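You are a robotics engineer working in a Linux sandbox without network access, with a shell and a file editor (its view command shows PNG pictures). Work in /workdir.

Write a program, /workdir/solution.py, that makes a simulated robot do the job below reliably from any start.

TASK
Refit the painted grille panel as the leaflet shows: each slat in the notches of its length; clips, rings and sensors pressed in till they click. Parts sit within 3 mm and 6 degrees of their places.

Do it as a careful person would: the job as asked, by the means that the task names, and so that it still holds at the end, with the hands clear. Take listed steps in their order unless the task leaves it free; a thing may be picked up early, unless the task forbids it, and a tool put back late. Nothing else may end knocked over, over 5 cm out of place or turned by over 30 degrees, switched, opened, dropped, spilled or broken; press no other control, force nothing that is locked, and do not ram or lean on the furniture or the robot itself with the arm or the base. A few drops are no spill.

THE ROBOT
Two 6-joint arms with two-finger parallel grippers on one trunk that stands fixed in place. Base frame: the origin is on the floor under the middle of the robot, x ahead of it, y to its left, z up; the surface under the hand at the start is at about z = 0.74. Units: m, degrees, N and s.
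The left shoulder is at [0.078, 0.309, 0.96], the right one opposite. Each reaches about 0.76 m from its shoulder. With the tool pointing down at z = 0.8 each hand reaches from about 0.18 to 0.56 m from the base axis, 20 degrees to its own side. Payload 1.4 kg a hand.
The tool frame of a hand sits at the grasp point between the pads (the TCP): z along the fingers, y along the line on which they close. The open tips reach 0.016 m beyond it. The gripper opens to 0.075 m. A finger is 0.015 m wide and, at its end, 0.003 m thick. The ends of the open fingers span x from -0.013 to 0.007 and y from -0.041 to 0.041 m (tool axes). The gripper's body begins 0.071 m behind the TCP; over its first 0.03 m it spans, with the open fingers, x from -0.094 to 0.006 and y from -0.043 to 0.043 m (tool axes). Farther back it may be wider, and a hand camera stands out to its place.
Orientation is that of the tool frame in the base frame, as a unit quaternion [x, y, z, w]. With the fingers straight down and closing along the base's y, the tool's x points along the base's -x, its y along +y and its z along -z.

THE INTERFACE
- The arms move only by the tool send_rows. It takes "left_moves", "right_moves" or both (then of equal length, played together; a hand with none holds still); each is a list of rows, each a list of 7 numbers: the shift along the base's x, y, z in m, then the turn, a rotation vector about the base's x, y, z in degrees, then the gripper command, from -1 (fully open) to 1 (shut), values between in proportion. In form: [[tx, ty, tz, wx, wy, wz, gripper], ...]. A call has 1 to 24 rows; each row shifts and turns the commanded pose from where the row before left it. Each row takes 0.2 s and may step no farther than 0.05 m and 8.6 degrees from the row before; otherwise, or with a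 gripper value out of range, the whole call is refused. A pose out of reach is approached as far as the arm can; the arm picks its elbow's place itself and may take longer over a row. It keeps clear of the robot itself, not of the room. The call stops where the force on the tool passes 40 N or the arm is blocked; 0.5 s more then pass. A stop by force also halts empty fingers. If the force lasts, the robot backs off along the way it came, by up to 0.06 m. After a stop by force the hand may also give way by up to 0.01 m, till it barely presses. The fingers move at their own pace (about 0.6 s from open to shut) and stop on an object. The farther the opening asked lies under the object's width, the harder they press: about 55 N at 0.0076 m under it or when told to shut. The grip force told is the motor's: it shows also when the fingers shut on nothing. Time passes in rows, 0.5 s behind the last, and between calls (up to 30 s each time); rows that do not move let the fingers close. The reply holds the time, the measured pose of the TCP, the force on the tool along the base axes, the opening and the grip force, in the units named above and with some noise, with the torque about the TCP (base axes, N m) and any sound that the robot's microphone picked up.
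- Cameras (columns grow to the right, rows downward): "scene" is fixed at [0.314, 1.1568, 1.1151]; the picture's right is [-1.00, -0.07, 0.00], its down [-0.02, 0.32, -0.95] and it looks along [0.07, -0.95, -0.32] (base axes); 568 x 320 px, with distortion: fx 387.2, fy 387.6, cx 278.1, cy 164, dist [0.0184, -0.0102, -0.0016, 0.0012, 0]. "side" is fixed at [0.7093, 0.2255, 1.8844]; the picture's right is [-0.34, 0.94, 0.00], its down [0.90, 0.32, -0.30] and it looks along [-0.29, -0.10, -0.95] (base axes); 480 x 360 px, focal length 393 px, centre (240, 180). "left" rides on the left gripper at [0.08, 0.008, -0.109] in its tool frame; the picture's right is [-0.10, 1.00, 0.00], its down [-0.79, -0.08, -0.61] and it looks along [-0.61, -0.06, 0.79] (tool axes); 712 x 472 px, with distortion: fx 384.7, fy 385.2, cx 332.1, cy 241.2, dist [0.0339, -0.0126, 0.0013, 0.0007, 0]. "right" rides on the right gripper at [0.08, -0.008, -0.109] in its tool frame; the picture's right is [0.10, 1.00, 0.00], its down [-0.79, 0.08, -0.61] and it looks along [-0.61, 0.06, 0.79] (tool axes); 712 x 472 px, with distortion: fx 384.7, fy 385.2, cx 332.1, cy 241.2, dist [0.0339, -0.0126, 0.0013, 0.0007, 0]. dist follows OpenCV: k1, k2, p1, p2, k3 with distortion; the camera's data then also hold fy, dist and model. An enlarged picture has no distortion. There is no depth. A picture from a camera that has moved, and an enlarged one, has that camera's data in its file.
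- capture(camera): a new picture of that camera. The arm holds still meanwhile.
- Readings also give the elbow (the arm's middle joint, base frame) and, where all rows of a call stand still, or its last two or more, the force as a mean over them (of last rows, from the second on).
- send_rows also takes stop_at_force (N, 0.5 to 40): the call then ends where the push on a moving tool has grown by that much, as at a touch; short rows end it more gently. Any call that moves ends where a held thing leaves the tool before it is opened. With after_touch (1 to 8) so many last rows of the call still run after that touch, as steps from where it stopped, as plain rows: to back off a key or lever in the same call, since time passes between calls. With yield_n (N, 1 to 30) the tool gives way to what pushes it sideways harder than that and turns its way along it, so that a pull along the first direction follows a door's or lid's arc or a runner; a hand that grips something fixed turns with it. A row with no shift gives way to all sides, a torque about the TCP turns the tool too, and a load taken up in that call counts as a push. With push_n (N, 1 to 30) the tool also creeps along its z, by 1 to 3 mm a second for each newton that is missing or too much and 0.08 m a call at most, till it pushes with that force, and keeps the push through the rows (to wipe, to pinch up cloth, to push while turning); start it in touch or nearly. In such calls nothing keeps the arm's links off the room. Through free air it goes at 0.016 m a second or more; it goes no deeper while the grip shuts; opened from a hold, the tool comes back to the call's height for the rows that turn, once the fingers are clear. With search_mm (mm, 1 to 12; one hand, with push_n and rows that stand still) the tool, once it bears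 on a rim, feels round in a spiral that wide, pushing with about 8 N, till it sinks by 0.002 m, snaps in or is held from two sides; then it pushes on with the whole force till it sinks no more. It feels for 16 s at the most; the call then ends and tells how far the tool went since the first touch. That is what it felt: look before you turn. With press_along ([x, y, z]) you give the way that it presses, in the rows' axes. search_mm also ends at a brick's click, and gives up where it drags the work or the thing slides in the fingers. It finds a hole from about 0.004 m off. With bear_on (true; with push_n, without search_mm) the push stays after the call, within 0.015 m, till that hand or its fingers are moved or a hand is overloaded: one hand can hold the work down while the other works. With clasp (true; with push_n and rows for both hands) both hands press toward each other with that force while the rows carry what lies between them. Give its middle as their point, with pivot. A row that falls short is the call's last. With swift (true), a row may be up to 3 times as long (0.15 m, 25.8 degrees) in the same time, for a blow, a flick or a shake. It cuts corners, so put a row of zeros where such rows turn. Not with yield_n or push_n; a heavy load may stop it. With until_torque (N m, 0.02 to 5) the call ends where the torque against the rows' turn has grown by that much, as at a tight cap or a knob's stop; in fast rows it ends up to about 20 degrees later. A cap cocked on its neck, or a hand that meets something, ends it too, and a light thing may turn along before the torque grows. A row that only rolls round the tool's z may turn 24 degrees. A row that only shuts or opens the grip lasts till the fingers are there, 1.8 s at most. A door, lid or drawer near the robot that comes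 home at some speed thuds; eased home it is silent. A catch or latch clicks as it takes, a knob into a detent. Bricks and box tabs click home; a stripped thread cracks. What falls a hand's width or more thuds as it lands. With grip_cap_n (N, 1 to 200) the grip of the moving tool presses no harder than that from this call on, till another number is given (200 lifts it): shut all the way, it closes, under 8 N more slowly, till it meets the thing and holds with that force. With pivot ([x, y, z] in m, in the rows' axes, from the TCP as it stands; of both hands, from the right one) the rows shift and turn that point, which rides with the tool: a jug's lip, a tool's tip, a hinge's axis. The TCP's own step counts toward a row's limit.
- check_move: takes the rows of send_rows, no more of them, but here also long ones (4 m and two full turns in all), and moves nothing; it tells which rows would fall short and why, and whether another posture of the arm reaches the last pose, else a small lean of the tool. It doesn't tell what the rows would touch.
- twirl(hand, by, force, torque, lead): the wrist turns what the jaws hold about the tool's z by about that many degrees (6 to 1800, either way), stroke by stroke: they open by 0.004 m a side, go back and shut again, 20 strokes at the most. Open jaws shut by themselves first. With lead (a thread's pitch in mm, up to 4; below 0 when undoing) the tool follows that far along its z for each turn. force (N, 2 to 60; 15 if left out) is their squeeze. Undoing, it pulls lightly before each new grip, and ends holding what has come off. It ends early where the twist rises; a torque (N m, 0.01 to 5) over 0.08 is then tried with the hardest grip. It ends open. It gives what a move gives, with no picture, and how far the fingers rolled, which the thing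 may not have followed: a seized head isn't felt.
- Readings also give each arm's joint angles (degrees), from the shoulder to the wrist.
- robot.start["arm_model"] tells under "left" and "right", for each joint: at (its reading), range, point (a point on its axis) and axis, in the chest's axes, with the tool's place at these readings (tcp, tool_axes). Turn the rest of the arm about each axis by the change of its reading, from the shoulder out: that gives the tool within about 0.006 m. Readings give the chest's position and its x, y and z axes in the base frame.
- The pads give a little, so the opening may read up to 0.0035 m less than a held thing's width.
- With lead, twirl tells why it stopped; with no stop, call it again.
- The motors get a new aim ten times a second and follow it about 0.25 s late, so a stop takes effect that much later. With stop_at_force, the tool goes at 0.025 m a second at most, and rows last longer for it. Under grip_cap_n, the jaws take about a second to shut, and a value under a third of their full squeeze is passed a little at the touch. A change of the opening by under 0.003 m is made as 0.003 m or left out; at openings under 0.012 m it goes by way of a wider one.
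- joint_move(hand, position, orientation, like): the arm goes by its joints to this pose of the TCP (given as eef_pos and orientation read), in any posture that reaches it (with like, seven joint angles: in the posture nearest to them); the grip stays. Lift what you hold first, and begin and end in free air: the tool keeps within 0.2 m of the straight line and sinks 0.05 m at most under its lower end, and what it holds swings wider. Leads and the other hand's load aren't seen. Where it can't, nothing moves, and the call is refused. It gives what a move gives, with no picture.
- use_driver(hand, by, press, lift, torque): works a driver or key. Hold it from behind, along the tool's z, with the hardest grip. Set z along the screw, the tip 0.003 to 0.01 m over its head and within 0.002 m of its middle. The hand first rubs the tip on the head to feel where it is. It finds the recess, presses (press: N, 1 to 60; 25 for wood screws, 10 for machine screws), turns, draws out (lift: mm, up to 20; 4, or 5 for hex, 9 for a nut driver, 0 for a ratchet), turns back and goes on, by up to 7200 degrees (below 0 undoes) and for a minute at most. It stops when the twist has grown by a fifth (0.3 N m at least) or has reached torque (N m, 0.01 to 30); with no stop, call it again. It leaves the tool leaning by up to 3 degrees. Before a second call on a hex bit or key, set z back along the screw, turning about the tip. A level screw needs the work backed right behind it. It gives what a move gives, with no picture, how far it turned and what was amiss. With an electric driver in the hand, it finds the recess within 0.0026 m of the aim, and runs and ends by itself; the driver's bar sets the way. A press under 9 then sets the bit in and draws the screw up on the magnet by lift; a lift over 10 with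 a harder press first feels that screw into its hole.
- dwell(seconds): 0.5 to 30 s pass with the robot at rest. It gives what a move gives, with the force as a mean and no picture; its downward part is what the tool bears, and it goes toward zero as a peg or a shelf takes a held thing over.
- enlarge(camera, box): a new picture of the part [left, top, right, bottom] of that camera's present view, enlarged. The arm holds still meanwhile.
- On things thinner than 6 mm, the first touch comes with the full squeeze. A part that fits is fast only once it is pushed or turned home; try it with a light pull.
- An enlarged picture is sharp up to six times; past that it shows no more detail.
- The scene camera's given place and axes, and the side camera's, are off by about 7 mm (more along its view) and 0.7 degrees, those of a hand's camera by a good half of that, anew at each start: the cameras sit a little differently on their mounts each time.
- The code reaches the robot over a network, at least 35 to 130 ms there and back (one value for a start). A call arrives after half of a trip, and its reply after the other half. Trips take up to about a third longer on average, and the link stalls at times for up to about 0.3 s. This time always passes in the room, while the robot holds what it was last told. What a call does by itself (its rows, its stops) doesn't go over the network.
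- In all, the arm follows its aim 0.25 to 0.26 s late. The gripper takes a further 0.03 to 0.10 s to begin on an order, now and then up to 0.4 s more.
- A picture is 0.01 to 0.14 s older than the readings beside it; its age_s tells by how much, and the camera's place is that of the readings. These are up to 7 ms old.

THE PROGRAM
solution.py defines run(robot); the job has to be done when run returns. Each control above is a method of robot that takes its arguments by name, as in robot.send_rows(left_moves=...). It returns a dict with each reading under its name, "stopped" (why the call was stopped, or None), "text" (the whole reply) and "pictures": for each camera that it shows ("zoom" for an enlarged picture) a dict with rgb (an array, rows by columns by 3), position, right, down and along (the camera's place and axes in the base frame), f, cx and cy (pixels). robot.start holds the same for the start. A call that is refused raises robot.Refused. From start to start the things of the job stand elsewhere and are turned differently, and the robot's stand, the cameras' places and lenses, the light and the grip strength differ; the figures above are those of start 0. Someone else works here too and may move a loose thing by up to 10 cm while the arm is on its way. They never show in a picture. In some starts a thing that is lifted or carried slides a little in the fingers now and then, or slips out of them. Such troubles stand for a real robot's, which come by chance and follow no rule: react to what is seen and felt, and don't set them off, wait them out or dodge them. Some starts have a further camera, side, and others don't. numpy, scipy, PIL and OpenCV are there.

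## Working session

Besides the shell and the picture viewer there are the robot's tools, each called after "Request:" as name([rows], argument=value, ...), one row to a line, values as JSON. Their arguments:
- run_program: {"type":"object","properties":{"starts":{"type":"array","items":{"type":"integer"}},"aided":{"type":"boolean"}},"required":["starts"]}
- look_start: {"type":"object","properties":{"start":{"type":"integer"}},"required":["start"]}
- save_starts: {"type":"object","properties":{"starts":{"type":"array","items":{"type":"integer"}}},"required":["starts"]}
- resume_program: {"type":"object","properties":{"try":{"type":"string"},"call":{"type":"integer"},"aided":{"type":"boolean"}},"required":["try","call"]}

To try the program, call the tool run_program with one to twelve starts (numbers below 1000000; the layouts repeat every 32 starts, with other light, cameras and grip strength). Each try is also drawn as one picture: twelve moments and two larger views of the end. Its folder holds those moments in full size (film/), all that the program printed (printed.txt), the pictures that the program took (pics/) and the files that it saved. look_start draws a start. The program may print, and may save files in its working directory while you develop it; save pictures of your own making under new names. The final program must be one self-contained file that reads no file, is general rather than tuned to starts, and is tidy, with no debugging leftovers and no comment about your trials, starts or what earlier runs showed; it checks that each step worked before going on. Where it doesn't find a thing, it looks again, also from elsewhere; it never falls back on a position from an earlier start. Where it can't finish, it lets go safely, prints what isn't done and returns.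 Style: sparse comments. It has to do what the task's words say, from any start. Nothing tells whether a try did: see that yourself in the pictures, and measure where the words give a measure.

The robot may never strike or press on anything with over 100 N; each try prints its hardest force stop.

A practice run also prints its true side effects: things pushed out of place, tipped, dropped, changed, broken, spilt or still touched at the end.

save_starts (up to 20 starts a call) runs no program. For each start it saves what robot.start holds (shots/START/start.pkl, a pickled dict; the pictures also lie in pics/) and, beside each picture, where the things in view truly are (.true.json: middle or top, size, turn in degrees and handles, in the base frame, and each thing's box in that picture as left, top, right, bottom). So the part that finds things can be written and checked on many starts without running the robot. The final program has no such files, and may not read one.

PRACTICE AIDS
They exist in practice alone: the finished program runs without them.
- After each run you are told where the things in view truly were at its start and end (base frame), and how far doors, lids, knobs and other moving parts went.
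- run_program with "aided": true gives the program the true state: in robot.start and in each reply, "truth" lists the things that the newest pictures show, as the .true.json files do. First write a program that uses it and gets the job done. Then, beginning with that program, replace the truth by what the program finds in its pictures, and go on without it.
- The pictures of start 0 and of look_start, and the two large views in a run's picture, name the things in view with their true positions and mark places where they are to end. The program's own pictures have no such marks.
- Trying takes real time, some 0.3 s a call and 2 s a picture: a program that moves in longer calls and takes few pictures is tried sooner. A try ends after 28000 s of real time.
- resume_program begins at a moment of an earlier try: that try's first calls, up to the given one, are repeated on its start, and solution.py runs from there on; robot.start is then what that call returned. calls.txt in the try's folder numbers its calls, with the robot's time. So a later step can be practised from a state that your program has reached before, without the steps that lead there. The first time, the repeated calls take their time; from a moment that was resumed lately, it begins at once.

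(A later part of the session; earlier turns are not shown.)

View /workdir/tmp/m.png

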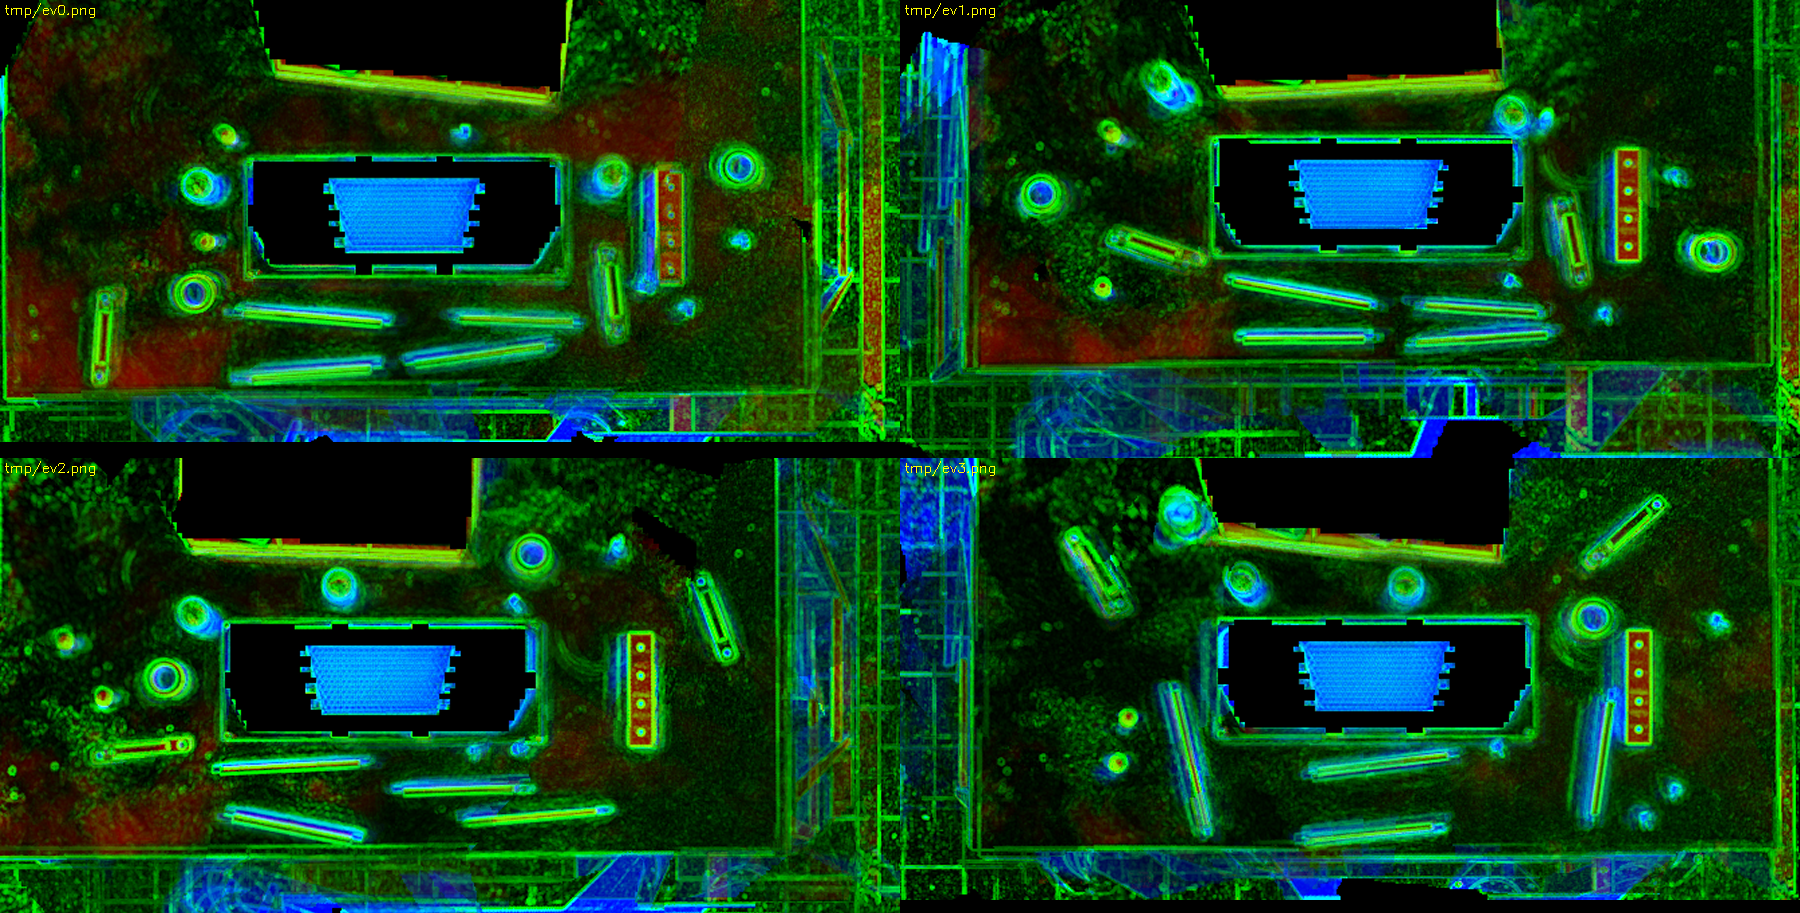

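```bash
cd /workdir && ls && ls src exp runs && wc -l src/*.py
```

```text
__pycache__
ba0.py
ba1.py
build.py
core.py
devlib.py
dv.py
exp
fing.py
harness.py
kin0.py
kin1.py
leaf.py
meas.py
mont.py
off.py
pics
runs
shots
showlog.py
solution.py
src
start0
t1.py
t2.py
t3.py
t4.py
t5.py
tab.py
tmp
vis0.py
exp:
survey.py

runs:
002_start0
004_start0
005_start0
006_start0
006_start1
006_start7
007_start0
008_start0
009_start1
010_start0
010_start1
010_start2
010_start3
010_start4
010_start5
010_start6
010_start7

src:
a_geom.py
b_shapes.py
c_vision.py
d_search.py
e_arm.py
f_plan.py
g_bench.py
  100 src/a_geom.py
  328 src/b_shapes.py
  272 src/c_vision.py
  223 src/d_search.py
  214 src/e_arm.py
   92 src/f_plan.py
  167 src/g_bench.py
 1396 total
```

```bash
cd /workdir && cat src/a_geom.py src/b_shapes.py
```

```text
"""Refits the grille panel: slats, side trims, clips, fog lights, rings and sensors, in the leaflet's order."""
import functools
import itertools

import cv2
import numpy as np
from scipy.spatial import ConvexHull
from scipy.spatial.transform import Rotation

cv2.setNumThreads(1)
MM = 1e-3
DEG = np.pi / 180
UP = np.array([0.0, 0.0, 1.0])


# ---------------------------------------------------------------- poses

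def unit(v):
    v = np.asarray(v, float)
    return v / np.maximum(np.linalg.norm(v, axis=-1, keepdims=True), 1e-12)


def norm(v):
    return float(np.linalg.norm(v))


def rot(vector):
    return cv2.Rodrigues(np.array(vector, float))[0]


def rotvec(R):
    return Rotation.from_matrix(R).as_rotvec()


def pose(R=None, p=(0, 0, 0)):
    T = np.eye(4)
    if R is not None:
        T[:3, :3] = R
    T[:3, 3] = p
    return T


def shift(x=0.0, y=0.0, z=0.0):
    offset = np.stack(np.broadcast_arrays(x, y, z), -1)
    T = np.zeros(offset.shape[:-1] + (4, 4)) + np.eye(4)
    T[..., :3, 3] = offset
    return T


def frame(axes, origin):
    u, _, vt = np.linalg.svd(np.array(axes, float).T)
    return pose(u @ vt, origin)


def turn(axis, angle):
    """Turns about x, y or z (0, 1, 2), for one angle or many."""
    T = np.zeros(np.shape(angle) + (4, 4)) + np.eye(4)
    i, j = (axis + 1) % 3, (axis + 2) % 3
    T[..., i, i] = T[..., j, j] = np.cos(angle)
    T[..., j, i], T[..., i, j] = np.sin(angle), -np.sin(angle)
    return T


def spin(angle):
    return turn(2, angle)


def inv(T):
    return np.linalg.inv(T)


def apply(T, points):
    origin = T[..., None, :3, 3] if np.ndim(points) > 1 else T[..., :3, 3]
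    return np.asarray(points, float) @ T[..., :3, :3].swapaxes(-1, -2) + origin


def nudge(T, step):
    """T shifted by step[:3] and turned about its own origin by step[3:], both in the outer axes."""
    return pose(rot(step[3:]) @ T[:3, :3], T[:3, 3] + step[:3])


def gap(A, B):
    """The step that nudges A onto B."""
    return np.concatenate([B[..., :3, 3] - A[..., :3, 3], rotvec(B[..., :3, :3] @ A[..., :3, :3].swapaxes(-1, -2))], -1)


def heading(v):
    return float(np.arctan2(v[1], v[0]))


def wrap(angle, period=2 * np.pi):
    return (angle + period / 2) % period - period / 2


def angle_between(a, b):
    return float(np.arccos(np.clip(unit(a) @ unit(b), -1, 1)))


def turn_onto(a, b):
    return rot(unit(np.cross(a, b)) * angle_between(a, b))


# ---------------------------------------------------------------- shapes (given in mm)

PLAIN, DARK, WHITE, CHROME = range(4)
FACES = 20


def facets(corners):
    planes = ConvexHull(corners).equations
    planes = planes[np.unique(planes.round(5) + 0.0, axis=0, return_index=True)[1]]
    return planes[np.arange(FACES) % len(planes)]


class Shape:
    """Convex solids with a tone each, and points along the edges that a camera may see."""

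    def __init__(self):
        self.edges, self.corners, self.tones = [], [], []

    def solid(self, corners, tone=PLAIN):
        self.corners.append(np.array(corners, float) * MM)
        self.tones.append(tone)

    def prism(self, outline, low, high, tone=PLAIN):
        self.solid([(x, y, z) for x, y in outline for z in (low, high)], tone)

    def line(self, a, b, step, out=(0, 0, 0), bulge=0.0, margin=1.0):
        """With a bulge, this is the axis of a rounded edge, of which only the outline shows."""
        a, b = np.array(a, float), np.array(b, float)
        length = norm(b - a)
        count = max(int(round((length - 2 * margin) / step)), 1)
        for s in margin + (np.arange(count) + 0.5) * (length - 2 * margin) / count:
            self.edges.append(np.r_[(a + (b - a) * s / length) * MM, unit(b - a), out, bulge * MM])

    def circle(self, r, z, count, at=(0, 0), span=(0, 2 * np.pi)):
        for a in span[0] + (np.arange(count) + 0.5) * (span[1] - span[0]) / count:
            c, s = np.cos(a), np.sin(a)
            self.edges.append(np.r_[np.array([at[0] + r * c, at[1] + r * s, z]) * MM, -s, c, 0, 0, 0, 0, 0])

    def drum(self, r0, z0, r1, z1, tone, at=(0, 0)):
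        a = np.arange(16) * np.pi / 8
        self.solid([(at[0] + r * np.cos(b), at[1] + r * np.sin(b), z) for r, z in ((r0, z0), (r1, z1)) for b in a], tone)

    def flanks(self, r, z0, z1, step, at=(0, 0)):
        for side in (1, -1):
            self.line((*at, z0), (*at, z1), step, bulge=side * r, margin=0.5)

    def bar(self, x, y, z, tone, step, rounding=0.0, skip=()):
        self.solid(list(itertools.product(x, y, z)), tone)
        inner = np.array([x, y, z], float) + [rounding, -rounding]
        for axis in range(3):
            u, v = [k for k in range(3) if k != axis]
            for i, j in itertools.product((0, 1), (0, 1)):
                out = np.zeros(3)
                out[[u, v]] = 2 * i - 1, 2 * j - 1
                if any(out @ face > 0 for face in skip):
                    continue
                a = np.zeros(3)
                a[[u, v]] = inner[u, i], inner[v, j]
                b = a.copy()
                a[axis], b[axis] = inner[axis]
                self.line(a, b, step if norm(b - a) > 30 else 2.5, out, rounding, margin=0.5)

    def done(self):
        self.edges = np.array(self.edges).reshape(-1, 10)
        self.tones = np.array(self.tones)
        self.planes = np.array([facets(c) for c in self.corners])
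        self.middles = np.array([c.mean(0) for c in self.corners])
        self.radii = np.array([np.linalg.norm(c - c.mean(0), axis=1).max() for c in self.corners])
        self.hull = np.vstack(self.corners)
        self.hull = self.hull[ConvexHull(self.hull).vertices]
        self.middle = (self.hull.min(0) + self.hull.max(0)) / 2
        self.radius = np.linalg.norm(self.hull - self.middle, axis=1).max()
        self.points = np.vstack([self.hull, self.edges[self.edges[:, 9] < 2.5 * MM, :3][::3]])
        return self


# The world's frame is the panel's: origin in the middle of its top face, x away from the robot, y to the left.
TABLE = -28 * MM
NOTCH_X = (-39, -13, 13, 39)
NOTCH_DEPTH = 10.5
BOSSES = [(x, side * (110 + x / 4)) for side in (1, -1) for x in (-57, 57)]
BOSS_HEIGHT = 6
FOG_HOLES = [(22, 181), (22, -181)]
SENSOR_HOLES = [(-44, 166), (-44, -166)]


def panel_shape():
    s = Shape()
    for side in (1, -1):
        def at(x, y, z=0):
            return x, side * (y + x / 4), z

        for z, step in ((0, 9), (-22, 20)):
            s.line((75, 0, z), (75, side * 203, z), step)
            s.line((-75, 0, z), (-75, side * 181, z), step)
            s.line((58, side * 220, z), (-14, side * 220, z), step * 0.6)
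            s.line((-28, side * 215.64, z), (-65, side * 195.45, z), step * 0.6)
        for x in (53, -53):
            s.line((x, 0, 0), at(x, 98), 8)
        walls = [-53] + [x + d for x in NOTCH_X for d in (-5.8, 5.8)] + [53]
        for a, b in zip(walls[::2], walls[1::2]):
            s.line(at(a, 98), at(b, 98), 3.5, margin=1.5)
            s.prism([at(x, y)[:2] for x in (a, b) for y in (98, 113)], -22, 0)
        for x in NOTCH_X:
            end = side * (110.8 + x / 4)
            s.line((x - 5.8, end, 0), (x + 5.8, end, 0), 3, margin=1.5)
            for wall in (x - 5.8, x + 5.8):
                s.line(at(wall, 98), (wall, end, 0), 3, margin=1.5)
        s.prism([at(-75, 112)[:2], at(75, 112)[:2], (75, side * 220), (-20, side * 220), (-75, side * 190)], -22, 0)
        s.prism([(side * x, y * (113 + side * x / 4)) for x in (53, 75) for y in (1, -1)], -22, 0)
    s.prism([(x, y * (98 + x / 4)) for x in (53, -53) for y in (1, -1)], -22, -19.5, DARK)
    s.prism([(x, y) for x in (91, -91) for y in (236, -236)], -28, -22)
    for x, y in ((80, 60), (80, -60), (-80, 60), (-80, -60), (0, 225), (0, -225)):
        dx, dy = (5, 12) if x else (12, 5)
        s.prism([(x + i * dx, y + j * dy) for i in (1, -1) for j in (1, -1)], -22, -12)
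    for xy in BOSSES:
        s.drum(5.8, 0, 5.8, BOSS_HEIGHT, DARK, xy)
        s.circle(5.8, 0, 10, xy)
        s.circle(5.6, BOSS_HEIGHT - 0.2, 10, xy)
    for xy in FOG_HOLES:
        s.circle(21.3, 0, 32, xy)
    for xy in SENSOR_HOLES:
        s.circle(8, 0, 16, xy)
    return s.done()


def slat_shape(half):
    s = Shape()
    cap = half - 16
    s.bar((-half, half), (-5, 5), (0, 10), DARK, 12, 0.8)
    s.bar((-cap, cap), (-5, 5), (10, 18), DARK, 12, 0.8, skip=[-UP])
    s.bar((-cap, cap), (-4.9, 4.9), (18, 22), CHROME, 12, 1.0, skip=[-UP])
    return s.done()


def trim_shape():
    s = Shape()
    s.prism([(x * a, y * b) for x in (1, -1) for y in (1, -1) for a, b in ((71, 7.4), (67.4, 11))], 0, 6, CHROME)
    for side in (1, -1):
        for z in (0, 6):
            s.line((-65, side * 11, z), (65, side * 11, z), 6)
            s.line((side * 71, -5, z), (side * 71, 5, z), 3)
            s.circle(6.6, z, 16, (side * 58.75, 0))
    for k, (x, y) in enumerate(((1, 1), (-1, 1), (-1, -1), (1, -1))):
        s.circle(6, 6, 2, (x * 65, y * 5), (k * np.pi / 2, (k + 1) * np.pi / 2))
    s.bar((-40, 40), (-8.75, 8.75), (6, 16), CHROME, 8, 2.0, skip=[-UP])
    return s.done()


def turned_shape(profile, tones, rims, flanks):
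    """A body of revolution from (radius, height) pairs."""
    s = Shape()
    for (low, high), tone in zip(profile, tones):
        s.drum(*low, *high, tone)
    for r, z in rims:
        s.circle(r, z, int(np.clip(3 * r, 8, 36)))
    for r, low, high in flanks:
        s.flanks(r, low, high, 1.4 if r < 12 else 2.5)
    return s.done()


def clip_shape():
    return turned_shape([((1.8, 0), (3, 3)), ((3, 3), (3, 14)), ((9.5, 14), (9.5, 23.6)), ((9.5, 23.6), (7.7, 25))], [DARK] * 4,
                        [(1.8, 0), (3, 3), (9.5, 14), (9.5, 23.6), (7.7, 25)], [(3, 3, 14), (9.5, 14, 23.6)])


def fog_shape():
    return turned_shape([((19, 0), (20.4, 1.6)), ((20.4, 1.6), (20.4, 16)), ((24, 16), (24, 24.6)), ((24, 24.6), (22.4, 26.1)),
                         ((18.5, 26.1), (13, 31)), ((13, 31), (4, 34))], [DARK] * 4 + [CHROME] * 2,
                        [(19, 0), (20.4, 1.6), (24, 16), (24, 24.6), (22.4, 26.1), (18.5, 26.1)], [(20.4, 1.6, 16), (24, 16, 24.6)])


def sensor_shape():
    return turned_shape([((7, 0), (7.5, 1)), ((7.5, 1), (7.5, 16)), ((11, 16), (11, 25)), ((11, 25), (9.7, 26))], [DARK] * 2 + [WHITE] * 2,
                        [(7, 0), (7.5, 1), (11, 16), (11, 25)], [(7.5, 1, 16), (11, 16, 25)])


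def ring_shape():
    s = Shape()
    for k in range(12):
        for section in (((25.7, 0), (29, 0), (29, 10), (25.7, 10)), ((20.5, 10), (29, 10), (29, 11), (27.3, 14), (20.5, 14))):
            s.solid([(r * np.cos(a), r * np.sin(a), z) for r, z in section for a in (k * np.pi / 6, (k + 1) * np.pi / 6)], CHROME)
    for r, z in ((29, 0), (29, 10.6), (27.3, 14), (19.8, 14), (19.8, 10), (24.8, 0)):
        s.circle(r, z, 36)
    s.flanks(29, 0, 10.6, 2.5)
    return s.done()


def box_shape(x, y, z):
    s = Shape()
    s.solid(list(itertools.product(x, y, z)))
    return s.done()


def leaflet_shape():
    s = Shape()
    lean = np.array([np.sin(35 * DEG), 0, np.cos(35 * DEG)])
    corners = [up * lean + (0, y, 2) for up, y in ((0, -212), (0, 212), (298, 212), (298, -212))]
    s.solid(corners + [(x, y, 0) for x in (0, 171) for y in (-215, 215)])
    for k in range(4):
        s.line(corners[k - 1], corners[k], 14)
    return s.done()


def stand_shape():
    """The beam that carries the arms, and their upper links, in the base frame."""
    s = Shape()
    s.prism([(x, y) for x in (-120, 163) for y in (-435, 435)], 800, 863, DARK)
    for y in (-300, 300):
        s.drum(45, 863, 45, 1100, DARK, (60, y))
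    return s.done()


# A finger in its tool frame, from the tip up: z, x of its back edge, thickness. Its front edge is at x = 6.3.
FINGER = ((16, -7.3, 2.9), (-11.9, -30, 7.7), (-34.7, -52, 17.2), (-48, -76, 28), (-52, -94, 30), (-71, -94, 30))


def hand_shape(width):
    s = Shape()
    for side in (1, -1):
        def at(x, y, z):
            return x, side * (y + width / MM / 2), z

        for pair in zip(FINGER, FINGER[1:]):
            s.solid([at(x, y, min(z, 15.3)) for z, back, thick in pair for x in (6.3, back) for y in (0, thick)], DARK)
        s.line(at(6.3, 2.86, 15.3), at(6.3, 7.65, -11.9), 2.5, margin=3)
        s.line(at(6.3, 7.65, -11.9), at(6.3, 14.3, -27.9), 2.5, margin=2)
        for y in (1.0, 1.45, 1.9):
            s.line(at(6.3, y - 0.2, 15.3), at(6.3, y + 0.2, 15.3), 1, margin=0)
        s.line(at(4.5, 0, 15.3), at(-7.3, 0, 15.3), 2.2, margin=1.5)
        s.line(at(-7.3, 0, 15.3), at(-35.6, 0.92, -19.7), 3, margin=4)
    s.prism([(x, y) for x in (-94, 9) for y in (-47, 47)], -88, -59, DARK)
    return s.done()


def hand_points(width, eye):
    """Points all over the hand, its wrist and its camera; the last column is 1 for those that keep a wider berth."""
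    levels, backs, thicks = np.array(FINGER)[::-1].T
    points = []
    for z in (16, 12, 8, 3, -3, -11, -22, -34, -43, -52):
        back, thick = np.interp(z, levels, backs), np.interp(z, levels, thicks)
        for x in np.linspace(back, 6.3, int((6.3 - back) / (6 if z > 0 else 14)) + 2):
            points += [(x, side * (y + width / MM / 2), z, z < -20) for side in (1, -1) for y in (0, thick)]
    points += [(x, y, -59, 1) for x in np.linspace(-94, 9, 7) for y in np.linspace(-47, 47, 7)]
    points += [(x, y, -88, 1) for x in (-94, -44, 9) for y in (-47, 0, 47)]
    points += [(36 * np.cos(a) - 44, 36 * np.sin(a), z, 1) for a in np.arange(8) * np.pi / 4 for z in (-115, -150, -190)]
    x, y, z = eye / MM + (7.5, 0, -9.5)
    points += [(x + a, y + b, z + c, 1) for a, c in ((16, -2), (2, 16), (-16, 2), (-2, -16)) for b in (12, 0, -12)]
    points += [(a, y, z + 4, 1) for a in (10, 25, 40, 55)]
    return np.array(points, float) * (MM, MM, MM, 1)


class Scene:
    """Placed shapes, for rays and distances."""

    def __init__(self, placed):
        planes = []
        for shape, T in placed:
            normals = shape.planes[..., :3] @ T[:3, :3].T
            planes.append(np.dstack([normals, shape.planes[..., 3] - normals @ T[:3, 3]]))
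        self.planes = np.concatenate(planes)
        self.middles = np.vstack([apply(T, shape.middles) for shape, T in placed])
        self.radii = np.concatenate([shape.radii for shape, _ in placed])
        self.tones = np.concatenate([shape.tones for shape, _ in placed])
        self.owners = np.concatenate([np.full(len(shape.radii), k) for k, (shape, _) in enumerate(placed)])

    def cast(self, eye, rays, grow=0.0):
        """Depth, tone and owner of what each unit ray meets first. A solid round the eye doesn't count."""
        grow = np.broadcast_to(grow, self.radii.shape)
        offset = self.middles - eye
        along = rays @ offset.T
        ray, solid = np.nonzero((offset ** 2).sum(1) - along ** 2 < (self.radii + 2 * np.abs(grow)) ** 2)
        room = grow[:, None] - self.planes[..., :3] @ eye - self.planes[..., 3]
        slope = np.einsum("pfk,pk->pf", self.planes[solid, :, :3], rays[ray])
        t = room[solid] / np.where(np.abs(slope) < 1e-12, 1e-12, slope)
        enter = np.where(slope < 0, t, -1).max(1)
        hit = (enter < np.where(slope >= 0, t, 9).min(1)) & (enter > 0.03)
        depths = np.full(along.shape, np.inf)
        depths[ray[hit], solid[hit]] = enter[hit]
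        first = depths.argmin(1)
        depth = depths.min(1)
        met = np.isfinite(depth)
        return depth, np.where(met, self.tones[first], PLAIN), np.where(met, self.owners[first], -1)


class Kind:
    """A kind of part. It is taken across width, with the pads above floor (mm over its foot), at one of slides along x."""

    def __init__(self, name, shape, width, floor, seats, rests, slides=(0,)):
        self.name, self.shape, self.seats = name, shape, seats
        self.width, self.floor, self.slides = width * MM, floor * MM, np.array(slides) * MM
        self.round = len(slides) == 1
        self.rests = []
        for T in rests:
            middle = apply(T, shape.middle)
            self.rests.append(shift(-middle[0], -middle[1], -apply(T, shape.hull)[:, 2].min()) @ T)


def seat(x, y, z, angle=0.0):
    return shift(x * MM, y * MM, z * MM) @ spin(angle)


PANEL, LEAFLET, STAND = panel_shape(), leaflet_shape(), stand_shape()
UPRIGHT, LYING, UPSIDE_DOWN = np.eye(4), turn(1, np.pi / 2), turn(0, np.pi)
SLATS = [Kind(name + " slat", slat_shape(110 + x / 4), 10, 6, [seat(x, 0, -NOTCH_DEPTH, np.pi / 2)], [UPRIGHT], (0, 25, 45, 60))
         for name, x in zip(("shortest", "short", "long", "longest"), NOTCH_X)]
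TRIM = Kind("side trim", trim_shape(), 17.5, 7.5, [seat(0, 110 * side, 0, side * np.arctan(0.25)) for side in (1, -1)], [UPRIGHT], (-20, 0, 12, 25))
CLIP = Kind("push clip", clip_shape(), 19, 15, [seat(x, y, BOSS_HEIGHT - 14) for x, y in BOSSES], [LYING])
FOG = Kind("fog light", fog_shape(), 48, 17.5, [seat(x, y, -16) for x, y in FOG_HOLES], [UPRIGHT])
RING = Kind("fog light ring", ring_shape(), 58, 2.5, [seat(x, y, 0) for x, y in FOG_HOLES], [UPRIGHT])
SENSOR = Kind("parking sensor", sensor_shape(), 22, 17.5, [seat(x, y, -16) for x, y in SENSOR_HOLES], [UPRIGHT])
FAMILIES = [SLATS, [TRIM], [CLIP], [FOG], [RING], [SENSOR]]


class Part:
    def __init__(self, kind, T, score=1.0):
        self.kind, self.T, self.score = kind, T, score
        self.seat = None

    @property
    def shape(self):
        return self.kind.shape

    @property
    def middle(self):
        return apply(self.T, self.shape.middle)
```

```bash
cd /workdir && cat src/c_vision.py
```

```text
# ---------------------------------------------------------------- pictures and model fitting

LINEAR = ((np.arange(256) / 255) ** 2.2).astype(np.float32)


def camera_pose(picture):
    return frame([picture["right"], picture["down"], picture["along"]], picture["position"])


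@functools.lru_cache(4)
def linear_light(view):
    return cv2.GaussianBlur(LINEAR[view.rgb], (0, 0), 0.7)


@functools.lru_cache(2)
def edge_maps(view, spread):
    """How well each pixel lies on an edge: 16 maps by the way it brightens, then 8 by direction alone."""
    tone = cv2.GaussianBlur(view.rgb.astype(np.float32), (0, 0), 0.9)
    gx, gy = cv2.Sobel(tone, -1, 1, 0, scale=1 / 8), cv2.Sobel(tone, -1, 0, 1, scale=1 / 8)
    red = gx[..., 0] ** 2 + gy[..., 0] ** 2 > gx[..., 2] ** 2 + gy[..., 2] ** 2
    gx, gy = np.where(red, gx[..., 0], gx[..., 2]), np.where(red, gy[..., 0], gy[..., 2])
    size, angle = cv2.cartToPolar(gx, gy)
    size = np.maximum(size - 0.9 * cv2.blur(size, (7, 7)), 0) ** 2
    strength = (255 * size / (size + 1.5)).astype(np.uint8)
    way = (angle * (64 / np.pi) + 0.5).astype(np.uint8) & 127
    table = np.zeros(256, np.uint8)
    kernel = cv2.getStructuringElement(cv2.MORPH_ELLIPSE, (2 * spread + 1,) * 2)
    maps = []
    for k in range(16):
        table[:128] = 255 * np.clip((32 - np.abs(wrap(np.arange(128) * 360 / 128 - 22.5 * k, 360))) / 16, 0, 1)
        agree = cv2.multiply(cv2.LUT(way, table), strength, scale=1 / 255)
        maps.append(cv2.blur(cv2.dilate(agree, kernel), (3, 3)))
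    return np.array(maps + [np.maximum(maps[k], maps[k + 8]) for k in range(8)])


def map_index(normals, signs):
    way = np.round(np.arctan2(normals[..., 1], normals[..., 0]) * 8 / np.pi).astype(int)
    return np.where(signs == 0, 16 + way % 8, (way + 8 * (signs < 0)) % 16)


class View:
    """A picture, where it was taken from (T), and the shapes that ride with the camera."""

    def __init__(self, picture, T, riders=(), grey=150.0):
        self.rgb = np.ascontiguousarray(picture["rgb"], np.uint8)
        self.T = T
        self.riders = list(riders)
        self.f = np.array([picture["f"], picture.get("fy", picture["f"])], float)
        self.centre = np.array([picture["cx"], picture["cy"]], float) - 0.5
        self.dist = np.array(picture.get("dist", np.zeros(5)), float)
        self.size = np.array(self.rgb.shape[1::-1])
        self.open = None
        self.grey = grey

    @property
    def eye(self):
        return self.T[:3, 3]

    def project(self, points):
        local = (points - self.eye) @ self.T[:3, :3]
        depth = np.maximum(local[..., 2], 1e-3)
        x, y = local[..., 0] / depth, local[..., 1] / depth
        k1, k2, p1, p2, k3 = self.dist[:5]
        r = np.minimum(x * x + y * y, 2.0)
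        gain = 1 + r * (k1 + r * (k2 + r * k3))
        return np.stack([x * gain + 2 * p1 * x * y + p2 * np.minimum(r + 2 * x * x, 6),
                         y * gain + p1 * np.minimum(r + 2 * y * y, 6) + 2 * p2 * x * y], -1) * self.f + self.centre

    def inside(self, uv, margin=4):
        return ((uv >= margin) & (uv <= self.size - 1 - margin)).all(-1)

    def hand(self):
        return [(shape, self.T @ T) for shape, T in self.riders]

    def sample(self, image, uv, *layer):
        uv = np.clip(uv + 0.5, 0, self.size - 1).astype(np.int32)
        return image[(*layer, uv[..., 1], uv[..., 0])]

    def sees(self, uv):
        """Whether these pixels are in the picture and not hidden by the hand."""
        if self.open is None:
            self.open = np.ones(self.rgb.shape[:2], np.uint8)
            for shape, T in self.hand():
                for corners in shape.corners:
                    cv2.fillConvexPoly(self.open, cv2.convexHull(self.project(apply(T, corners)).astype(np.int32)), 0)
            self.open = cv2.erode(self.open, np.ones((9, 9), np.uint8))
        return self.inside(uv) & (self.sample(self.open, uv) > 0)

    def table_grey(self):
        """How bright the bare table is in this view, or None if little of it shows."""
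        uv = self.project(np.c_[grid(span(0.22, 0.015), span(0.5, 0.015)), np.full(31 * 67, TABLE)])
        rgb = self.sample(self.rgb, uv[self.sees(uv)]).astype(float).reshape(-1, 3)
        level = rgb.max(1)[(np.ptp(rgb, axis=1) < 0.25 * rgb.max(1)) & (rgb.max(1) > 70)]
        return float(np.median(level)) if len(level) > 100 else None

    def darkness(self, rgb):
        return np.clip((0.66 - rgb.max(-1) / self.grey) / 0.22, 0, 1)

    def whiteness(self, rgb):
        return np.clip((rgb.mean(-1) / self.grey - 0.95) / 0.2, 0, 1)

    def edges_across(self, uv, normals, signs, reach):
        """Offsets and strengths of the three clearest edges along each normal."""
        steps = np.arange(-reach - 1, reach + 1.01, 0.5)
        line = uv[:, None] + steps[None, :, None] * normals[:, None]
        profile = 0
        for aside in (-1.2, 0, 1.2):
            at = (line + aside * normals[:, None, ::-1] * (1, -1)).astype(np.float32)
            profile = profile + cv2.remap(linear_light(self), at[..., 0], at[..., 1], cv2.INTER_CUBIC, borderMode=cv2.BORDER_REPLICATE) / 3
        slope = profile[:, 2:] - profile[:, :-2]
        size = np.where(slope.sum(2) * signs[:, None] < 0, 0, np.sqrt((slope ** 2).sum(2)))
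        a, b, c = size[:, :-2], size[:, 1:-1], size[:, 2:]
        offset = steps[2:-2] + 0.25 * (a - c) / np.minimum(a - 2 * b + c, -1e-9)
        strength = np.sqrt(((116 * slope[:, 1:-1] / (np.maximum(profile[:, 2:-2], 0) + 0.004) ** 0.55) ** 2).mean(2))
        strength = np.where((b > a) & (b >= c) & (strength > 1.5), strength, 0)
        best = np.argsort(-strength, 1)[:, :3]
        return np.clip(np.take_along_axis(offset, best, 1), -99, 99), np.take_along_axis(strength, best, 1)


def outline(view, shape, T, others=(), margin=1.2 * MM):
    """The edge points of a shape that the view should show: points, tangents, and which side is the brighter."""
    points, tangents = apply(T, shape.edges[:, :3]), shape.edges[:, 3:6] @ T[:3, :3].T
    out, bulge = shape.edges[:, 6:9] @ T[:3, :3].T, shape.edges[:, 9]
    to_eye = view.eye - points
    square = to_eye - tangents * (to_eye * tangents).sum(1)[:, None]
    across = unit(np.cross(tangents, square))
    facing = (across * out).sum(1)
    k = np.minimum(np.abs(bulge) / np.maximum(np.linalg.norm(square, axis=1), 1e-6), 1)
    points = points + across * (bulge * np.where(facing < 0, -1, 1) * np.sqrt(1 - k * k))[:, None] + unit(square) * (np.abs(bulge) * k)[:, None]
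    keep = view.inside(view.project(points)) & (np.linalg.norm(square, axis=1) > 0.2 * np.linalg.norm(to_eye, axis=1)) & (k < 0.9)
    keep &= (bulge == 0) | ~out.any(1) | (np.abs(facing) > 0.98)
    points, tangents, across = points[keep], tangents[keep], across[keep]
    if not len(points):
        return points, tangents, np.zeros(0)
    scene = Scene([(shape, T)] + list(others) + view.hand())
    distance = np.linalg.norm(points - view.eye, axis=1)
    depth = scene.cast(view.eye, unit(points - view.eye), np.where(scene.owners == 0, -0.3 * MM, margin))[0]
    seen = depth > distance - 3 * margin
    aside = across * np.maximum(0.8 * MM, 1.3 * distance / view.f[0])[:, None]
    dark = (scene.cast(view.eye, unit(np.vstack([points + aside, points - aside]) - view.eye))[1] == DARK).reshape(2, -1)
    seen &= ~dark.all(0)
    return points[seen], tangents[seen], (dark[1].astype(float) - dark[0])[seen]


def image_edges(view, points, tangents):
    uv = view.project(points)
    along = unit(view.project(points + 1e-4 * tangents) - uv)
    return uv, along[:, ::-1] * (-1, 1)


def sensitivity(view, points, normals, pivot):
    """Pixels along each normal for a step of the shape about pivot."""
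    local = (points - view.eye) @ view.T[:3, :3]
    g = np.c_[normals, -(normals * local[:, :2]).sum(1) / local[:, 2]] * view.f[0] / local[:, 2:] @ view.T[:3, :3].T
    return np.c_[g, np.cross(points - pivot, g)]


def moved(T, step, pivot):
    return nudge(shift(*pivot), step) @ shift(*-pivot) @ T


class Fit:
    """A fitted pose, the share of its edges that were found, and its covariance about the pivot."""

    def __init__(self, T, score=0.0, count=0, cov=None):
        self.T, self.score, self.count = T, score, count
        self.cov = np.eye(6) if cov is None else cov


def grid(*axes):
    return np.stack(np.meshgrid(*axes, indexing="ij"), -1).reshape(-1, len(axes))


def span(reach, step):
    return np.arange(-round(reach / step), round(reach / step) + 1) * step


def edge_scores(view, shape, T, poses, others=(), spread=2):
    """For many poses near T, how well the shape's edges lie on those of the picture."""
    points, tangents, signs = outline(view, shape, T, others)
    if len(points) < 8:
        return np.zeros(len(poses))
    some = np.unique(np.linspace(0, len(points) - 1, 80).astype(int))
    index = map_index(image_edges(view, points[some], tangents[some])[1], signs[some])
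    points, maps = apply(inv(T), points[some]), edge_maps(view, spread)
    return np.concatenate([view.sample(maps, view.project(apply(batch, points)), index).mean(1) for batch in batches(poses)]) / 255


def batches(items, size=2000):
    return [items[k:k + size] for k in range(0, len(items), size)]


def nudged(T, steps, pivot):
    """T for each of many steps about pivot."""
    moves = shift(*(steps[:, :3] + pivot).T)
    moves[:, :3, :3] = Rotation.from_rotvec(steps[:, 3:]).as_matrix()
    return moves @ shift(*-pivot) @ T


def refine(views, shape, T, sigma, pivot=None, others=(), rounds=((5, 2.0), (3, 1.0), (3, 0.6)), anchor=None):
    """Pulls the shape's edges onto the pictures'. sigma (6 values or a covariance) holds it near anchor."""
    anchor = T if anchor is None else anchor
    pivot = apply(anchor, shape.middle) if pivot is None else pivot
    held = np.linalg.inv(np.diag(np.square(sigma)) if np.ndim(sigma) == 1 else sigma)
    local = apply(inv(anchor), pivot)
    for reach, width in rounds:
        centre = apply(T, local)
        rows = []
        for view in views:
            points, tangents, signs = outline(view, shape, T, others)
            if len(points):
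                zoom = np.sqrt(max(view.f[0] / 400, 1))
                uv, normals = image_edges(view, points, tangents)
                offsets, strengths = view.edges_across(uv, normals, signs, int(np.ceil(reach * zoom)))
                rows.append((sensitivity(view, points, normals, centre) / zoom, offsets / zoom, strengths))
        if sum(len(row[0]) for row in rows) < 8:
            return Fit(T)
        J, offsets, strengths = (np.vstack(column) for column in zip(*rows))
        merit = strengths ** 2 / (strengths ** 2 + 9) * (strengths / (strengths.max(1, keepdims=True) + 1e-6)) ** 0.3
        away = gap(anchor @ shift(*local), T @ shift(*local))
        step, each = np.zeros(6), np.arange(len(J))
        for _ in range(7):
            match = merit / (1 + ((offsets - (J @ step)[:, None]) / (1.5 * width)) ** 2) ** 2
            pick = match.argmax(1)
            weight = match[each, pick] / width ** 2
            known = J.T @ (J * weight[:, None]) + held
            step = np.linalg.solve(known, J.T @ (weight * offsets[each, pick]) - held @ away)
        T = moved(T, step, centre)
    close = np.abs(offsets - (J @ step)[:, None]) < 1.0
    return Fit(T, float((close * merit).max(1).mean()), len(J), np.linalg.inv(known))


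SCATTER = np.random.default_rng(0).normal(size=(4000, 6))


def pin_down(view, shape, T, cov, pivot, others=(), enough=0.85, anchor=None):
    """Like refine, but from further guesses as long as the fit is poor."""
    anchor = T if anchor is None else anchor
    rounds = ((8, 4), (5, 2), (3, 1), (3, 0.6))
    best = refine([view], shape, T, cov, pivot, others, rounds, anchor)
    if best.score < enough and best.count:
        poses = nudged(T, SCATTER @ np.linalg.cholesky(cov).T, pivot)
        for k in np.argsort(-edge_scores(view, shape, T, poses, others, 3))[:5]:
            fit = refine([view], shape, poses[k], cov, pivot, others, rounds, anchor)
            best = fit if fit.score > best.score and fit.count > 0.6 * best.count else best
            if best.score >= enough:
                break
    return best


def likeness(view, shape, T, others=()):
    """How well the picture is dark, white or neither where the shape says so, and the share of it that is in sight."""
    low, high = shape.hull.min(0) - 4 * MM, shape.hull.max(0) + 4 * MM
    points = apply(T, low + (high - low) * np.random.default_rng(0).random((500, 3)))
    uv, rays = view.project(points), unit(points - view.eye)
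    scene = Scene([(shape, T)] + list(others) + view.hand())
    blur = max(0.6 * MM, 1.2 * norm(T[:3, 3] - view.eye) / view.f[0])
    _, tone, owner = scene.cast(view.eye, rays, np.where(scene.owners == 0, -blur, blur))
    _, outer_tone, outer_owner = scene.cast(view.eye, rays, blur)
    whole = Scene([(shape, T)]).cast(view.eye, rays, -blur)[2] == 0
    shown = view.inside(uv, 1)
    rgb = view.sample(view.rgb, uv).astype(float)
    dark, sure = view.darkness(rgb), shown & (owner == 0) & (tone == outer_tone)
    grey = np.ptp(rgb, axis=1) < 0.3 * rgb.max(1) + 12
    result = 1.0
    for where, match, enough in ((sure & (tone == DARK), dark * grey, 0.8), (sure & (tone == WHITE), view.whiteness(rgb), 0.6),
                                 (sure & (tone == CHROME), (1 - dark) * grey, 0.6), (shown & (outer_owner < 0), 1 - dark, 0.7)):
        if where.sum() > 5:
            result *= min(match[where].mean() / enough, 1)
    return result, (shown & (owner == 0)).sum() / max(whole.sum(), 1)
```

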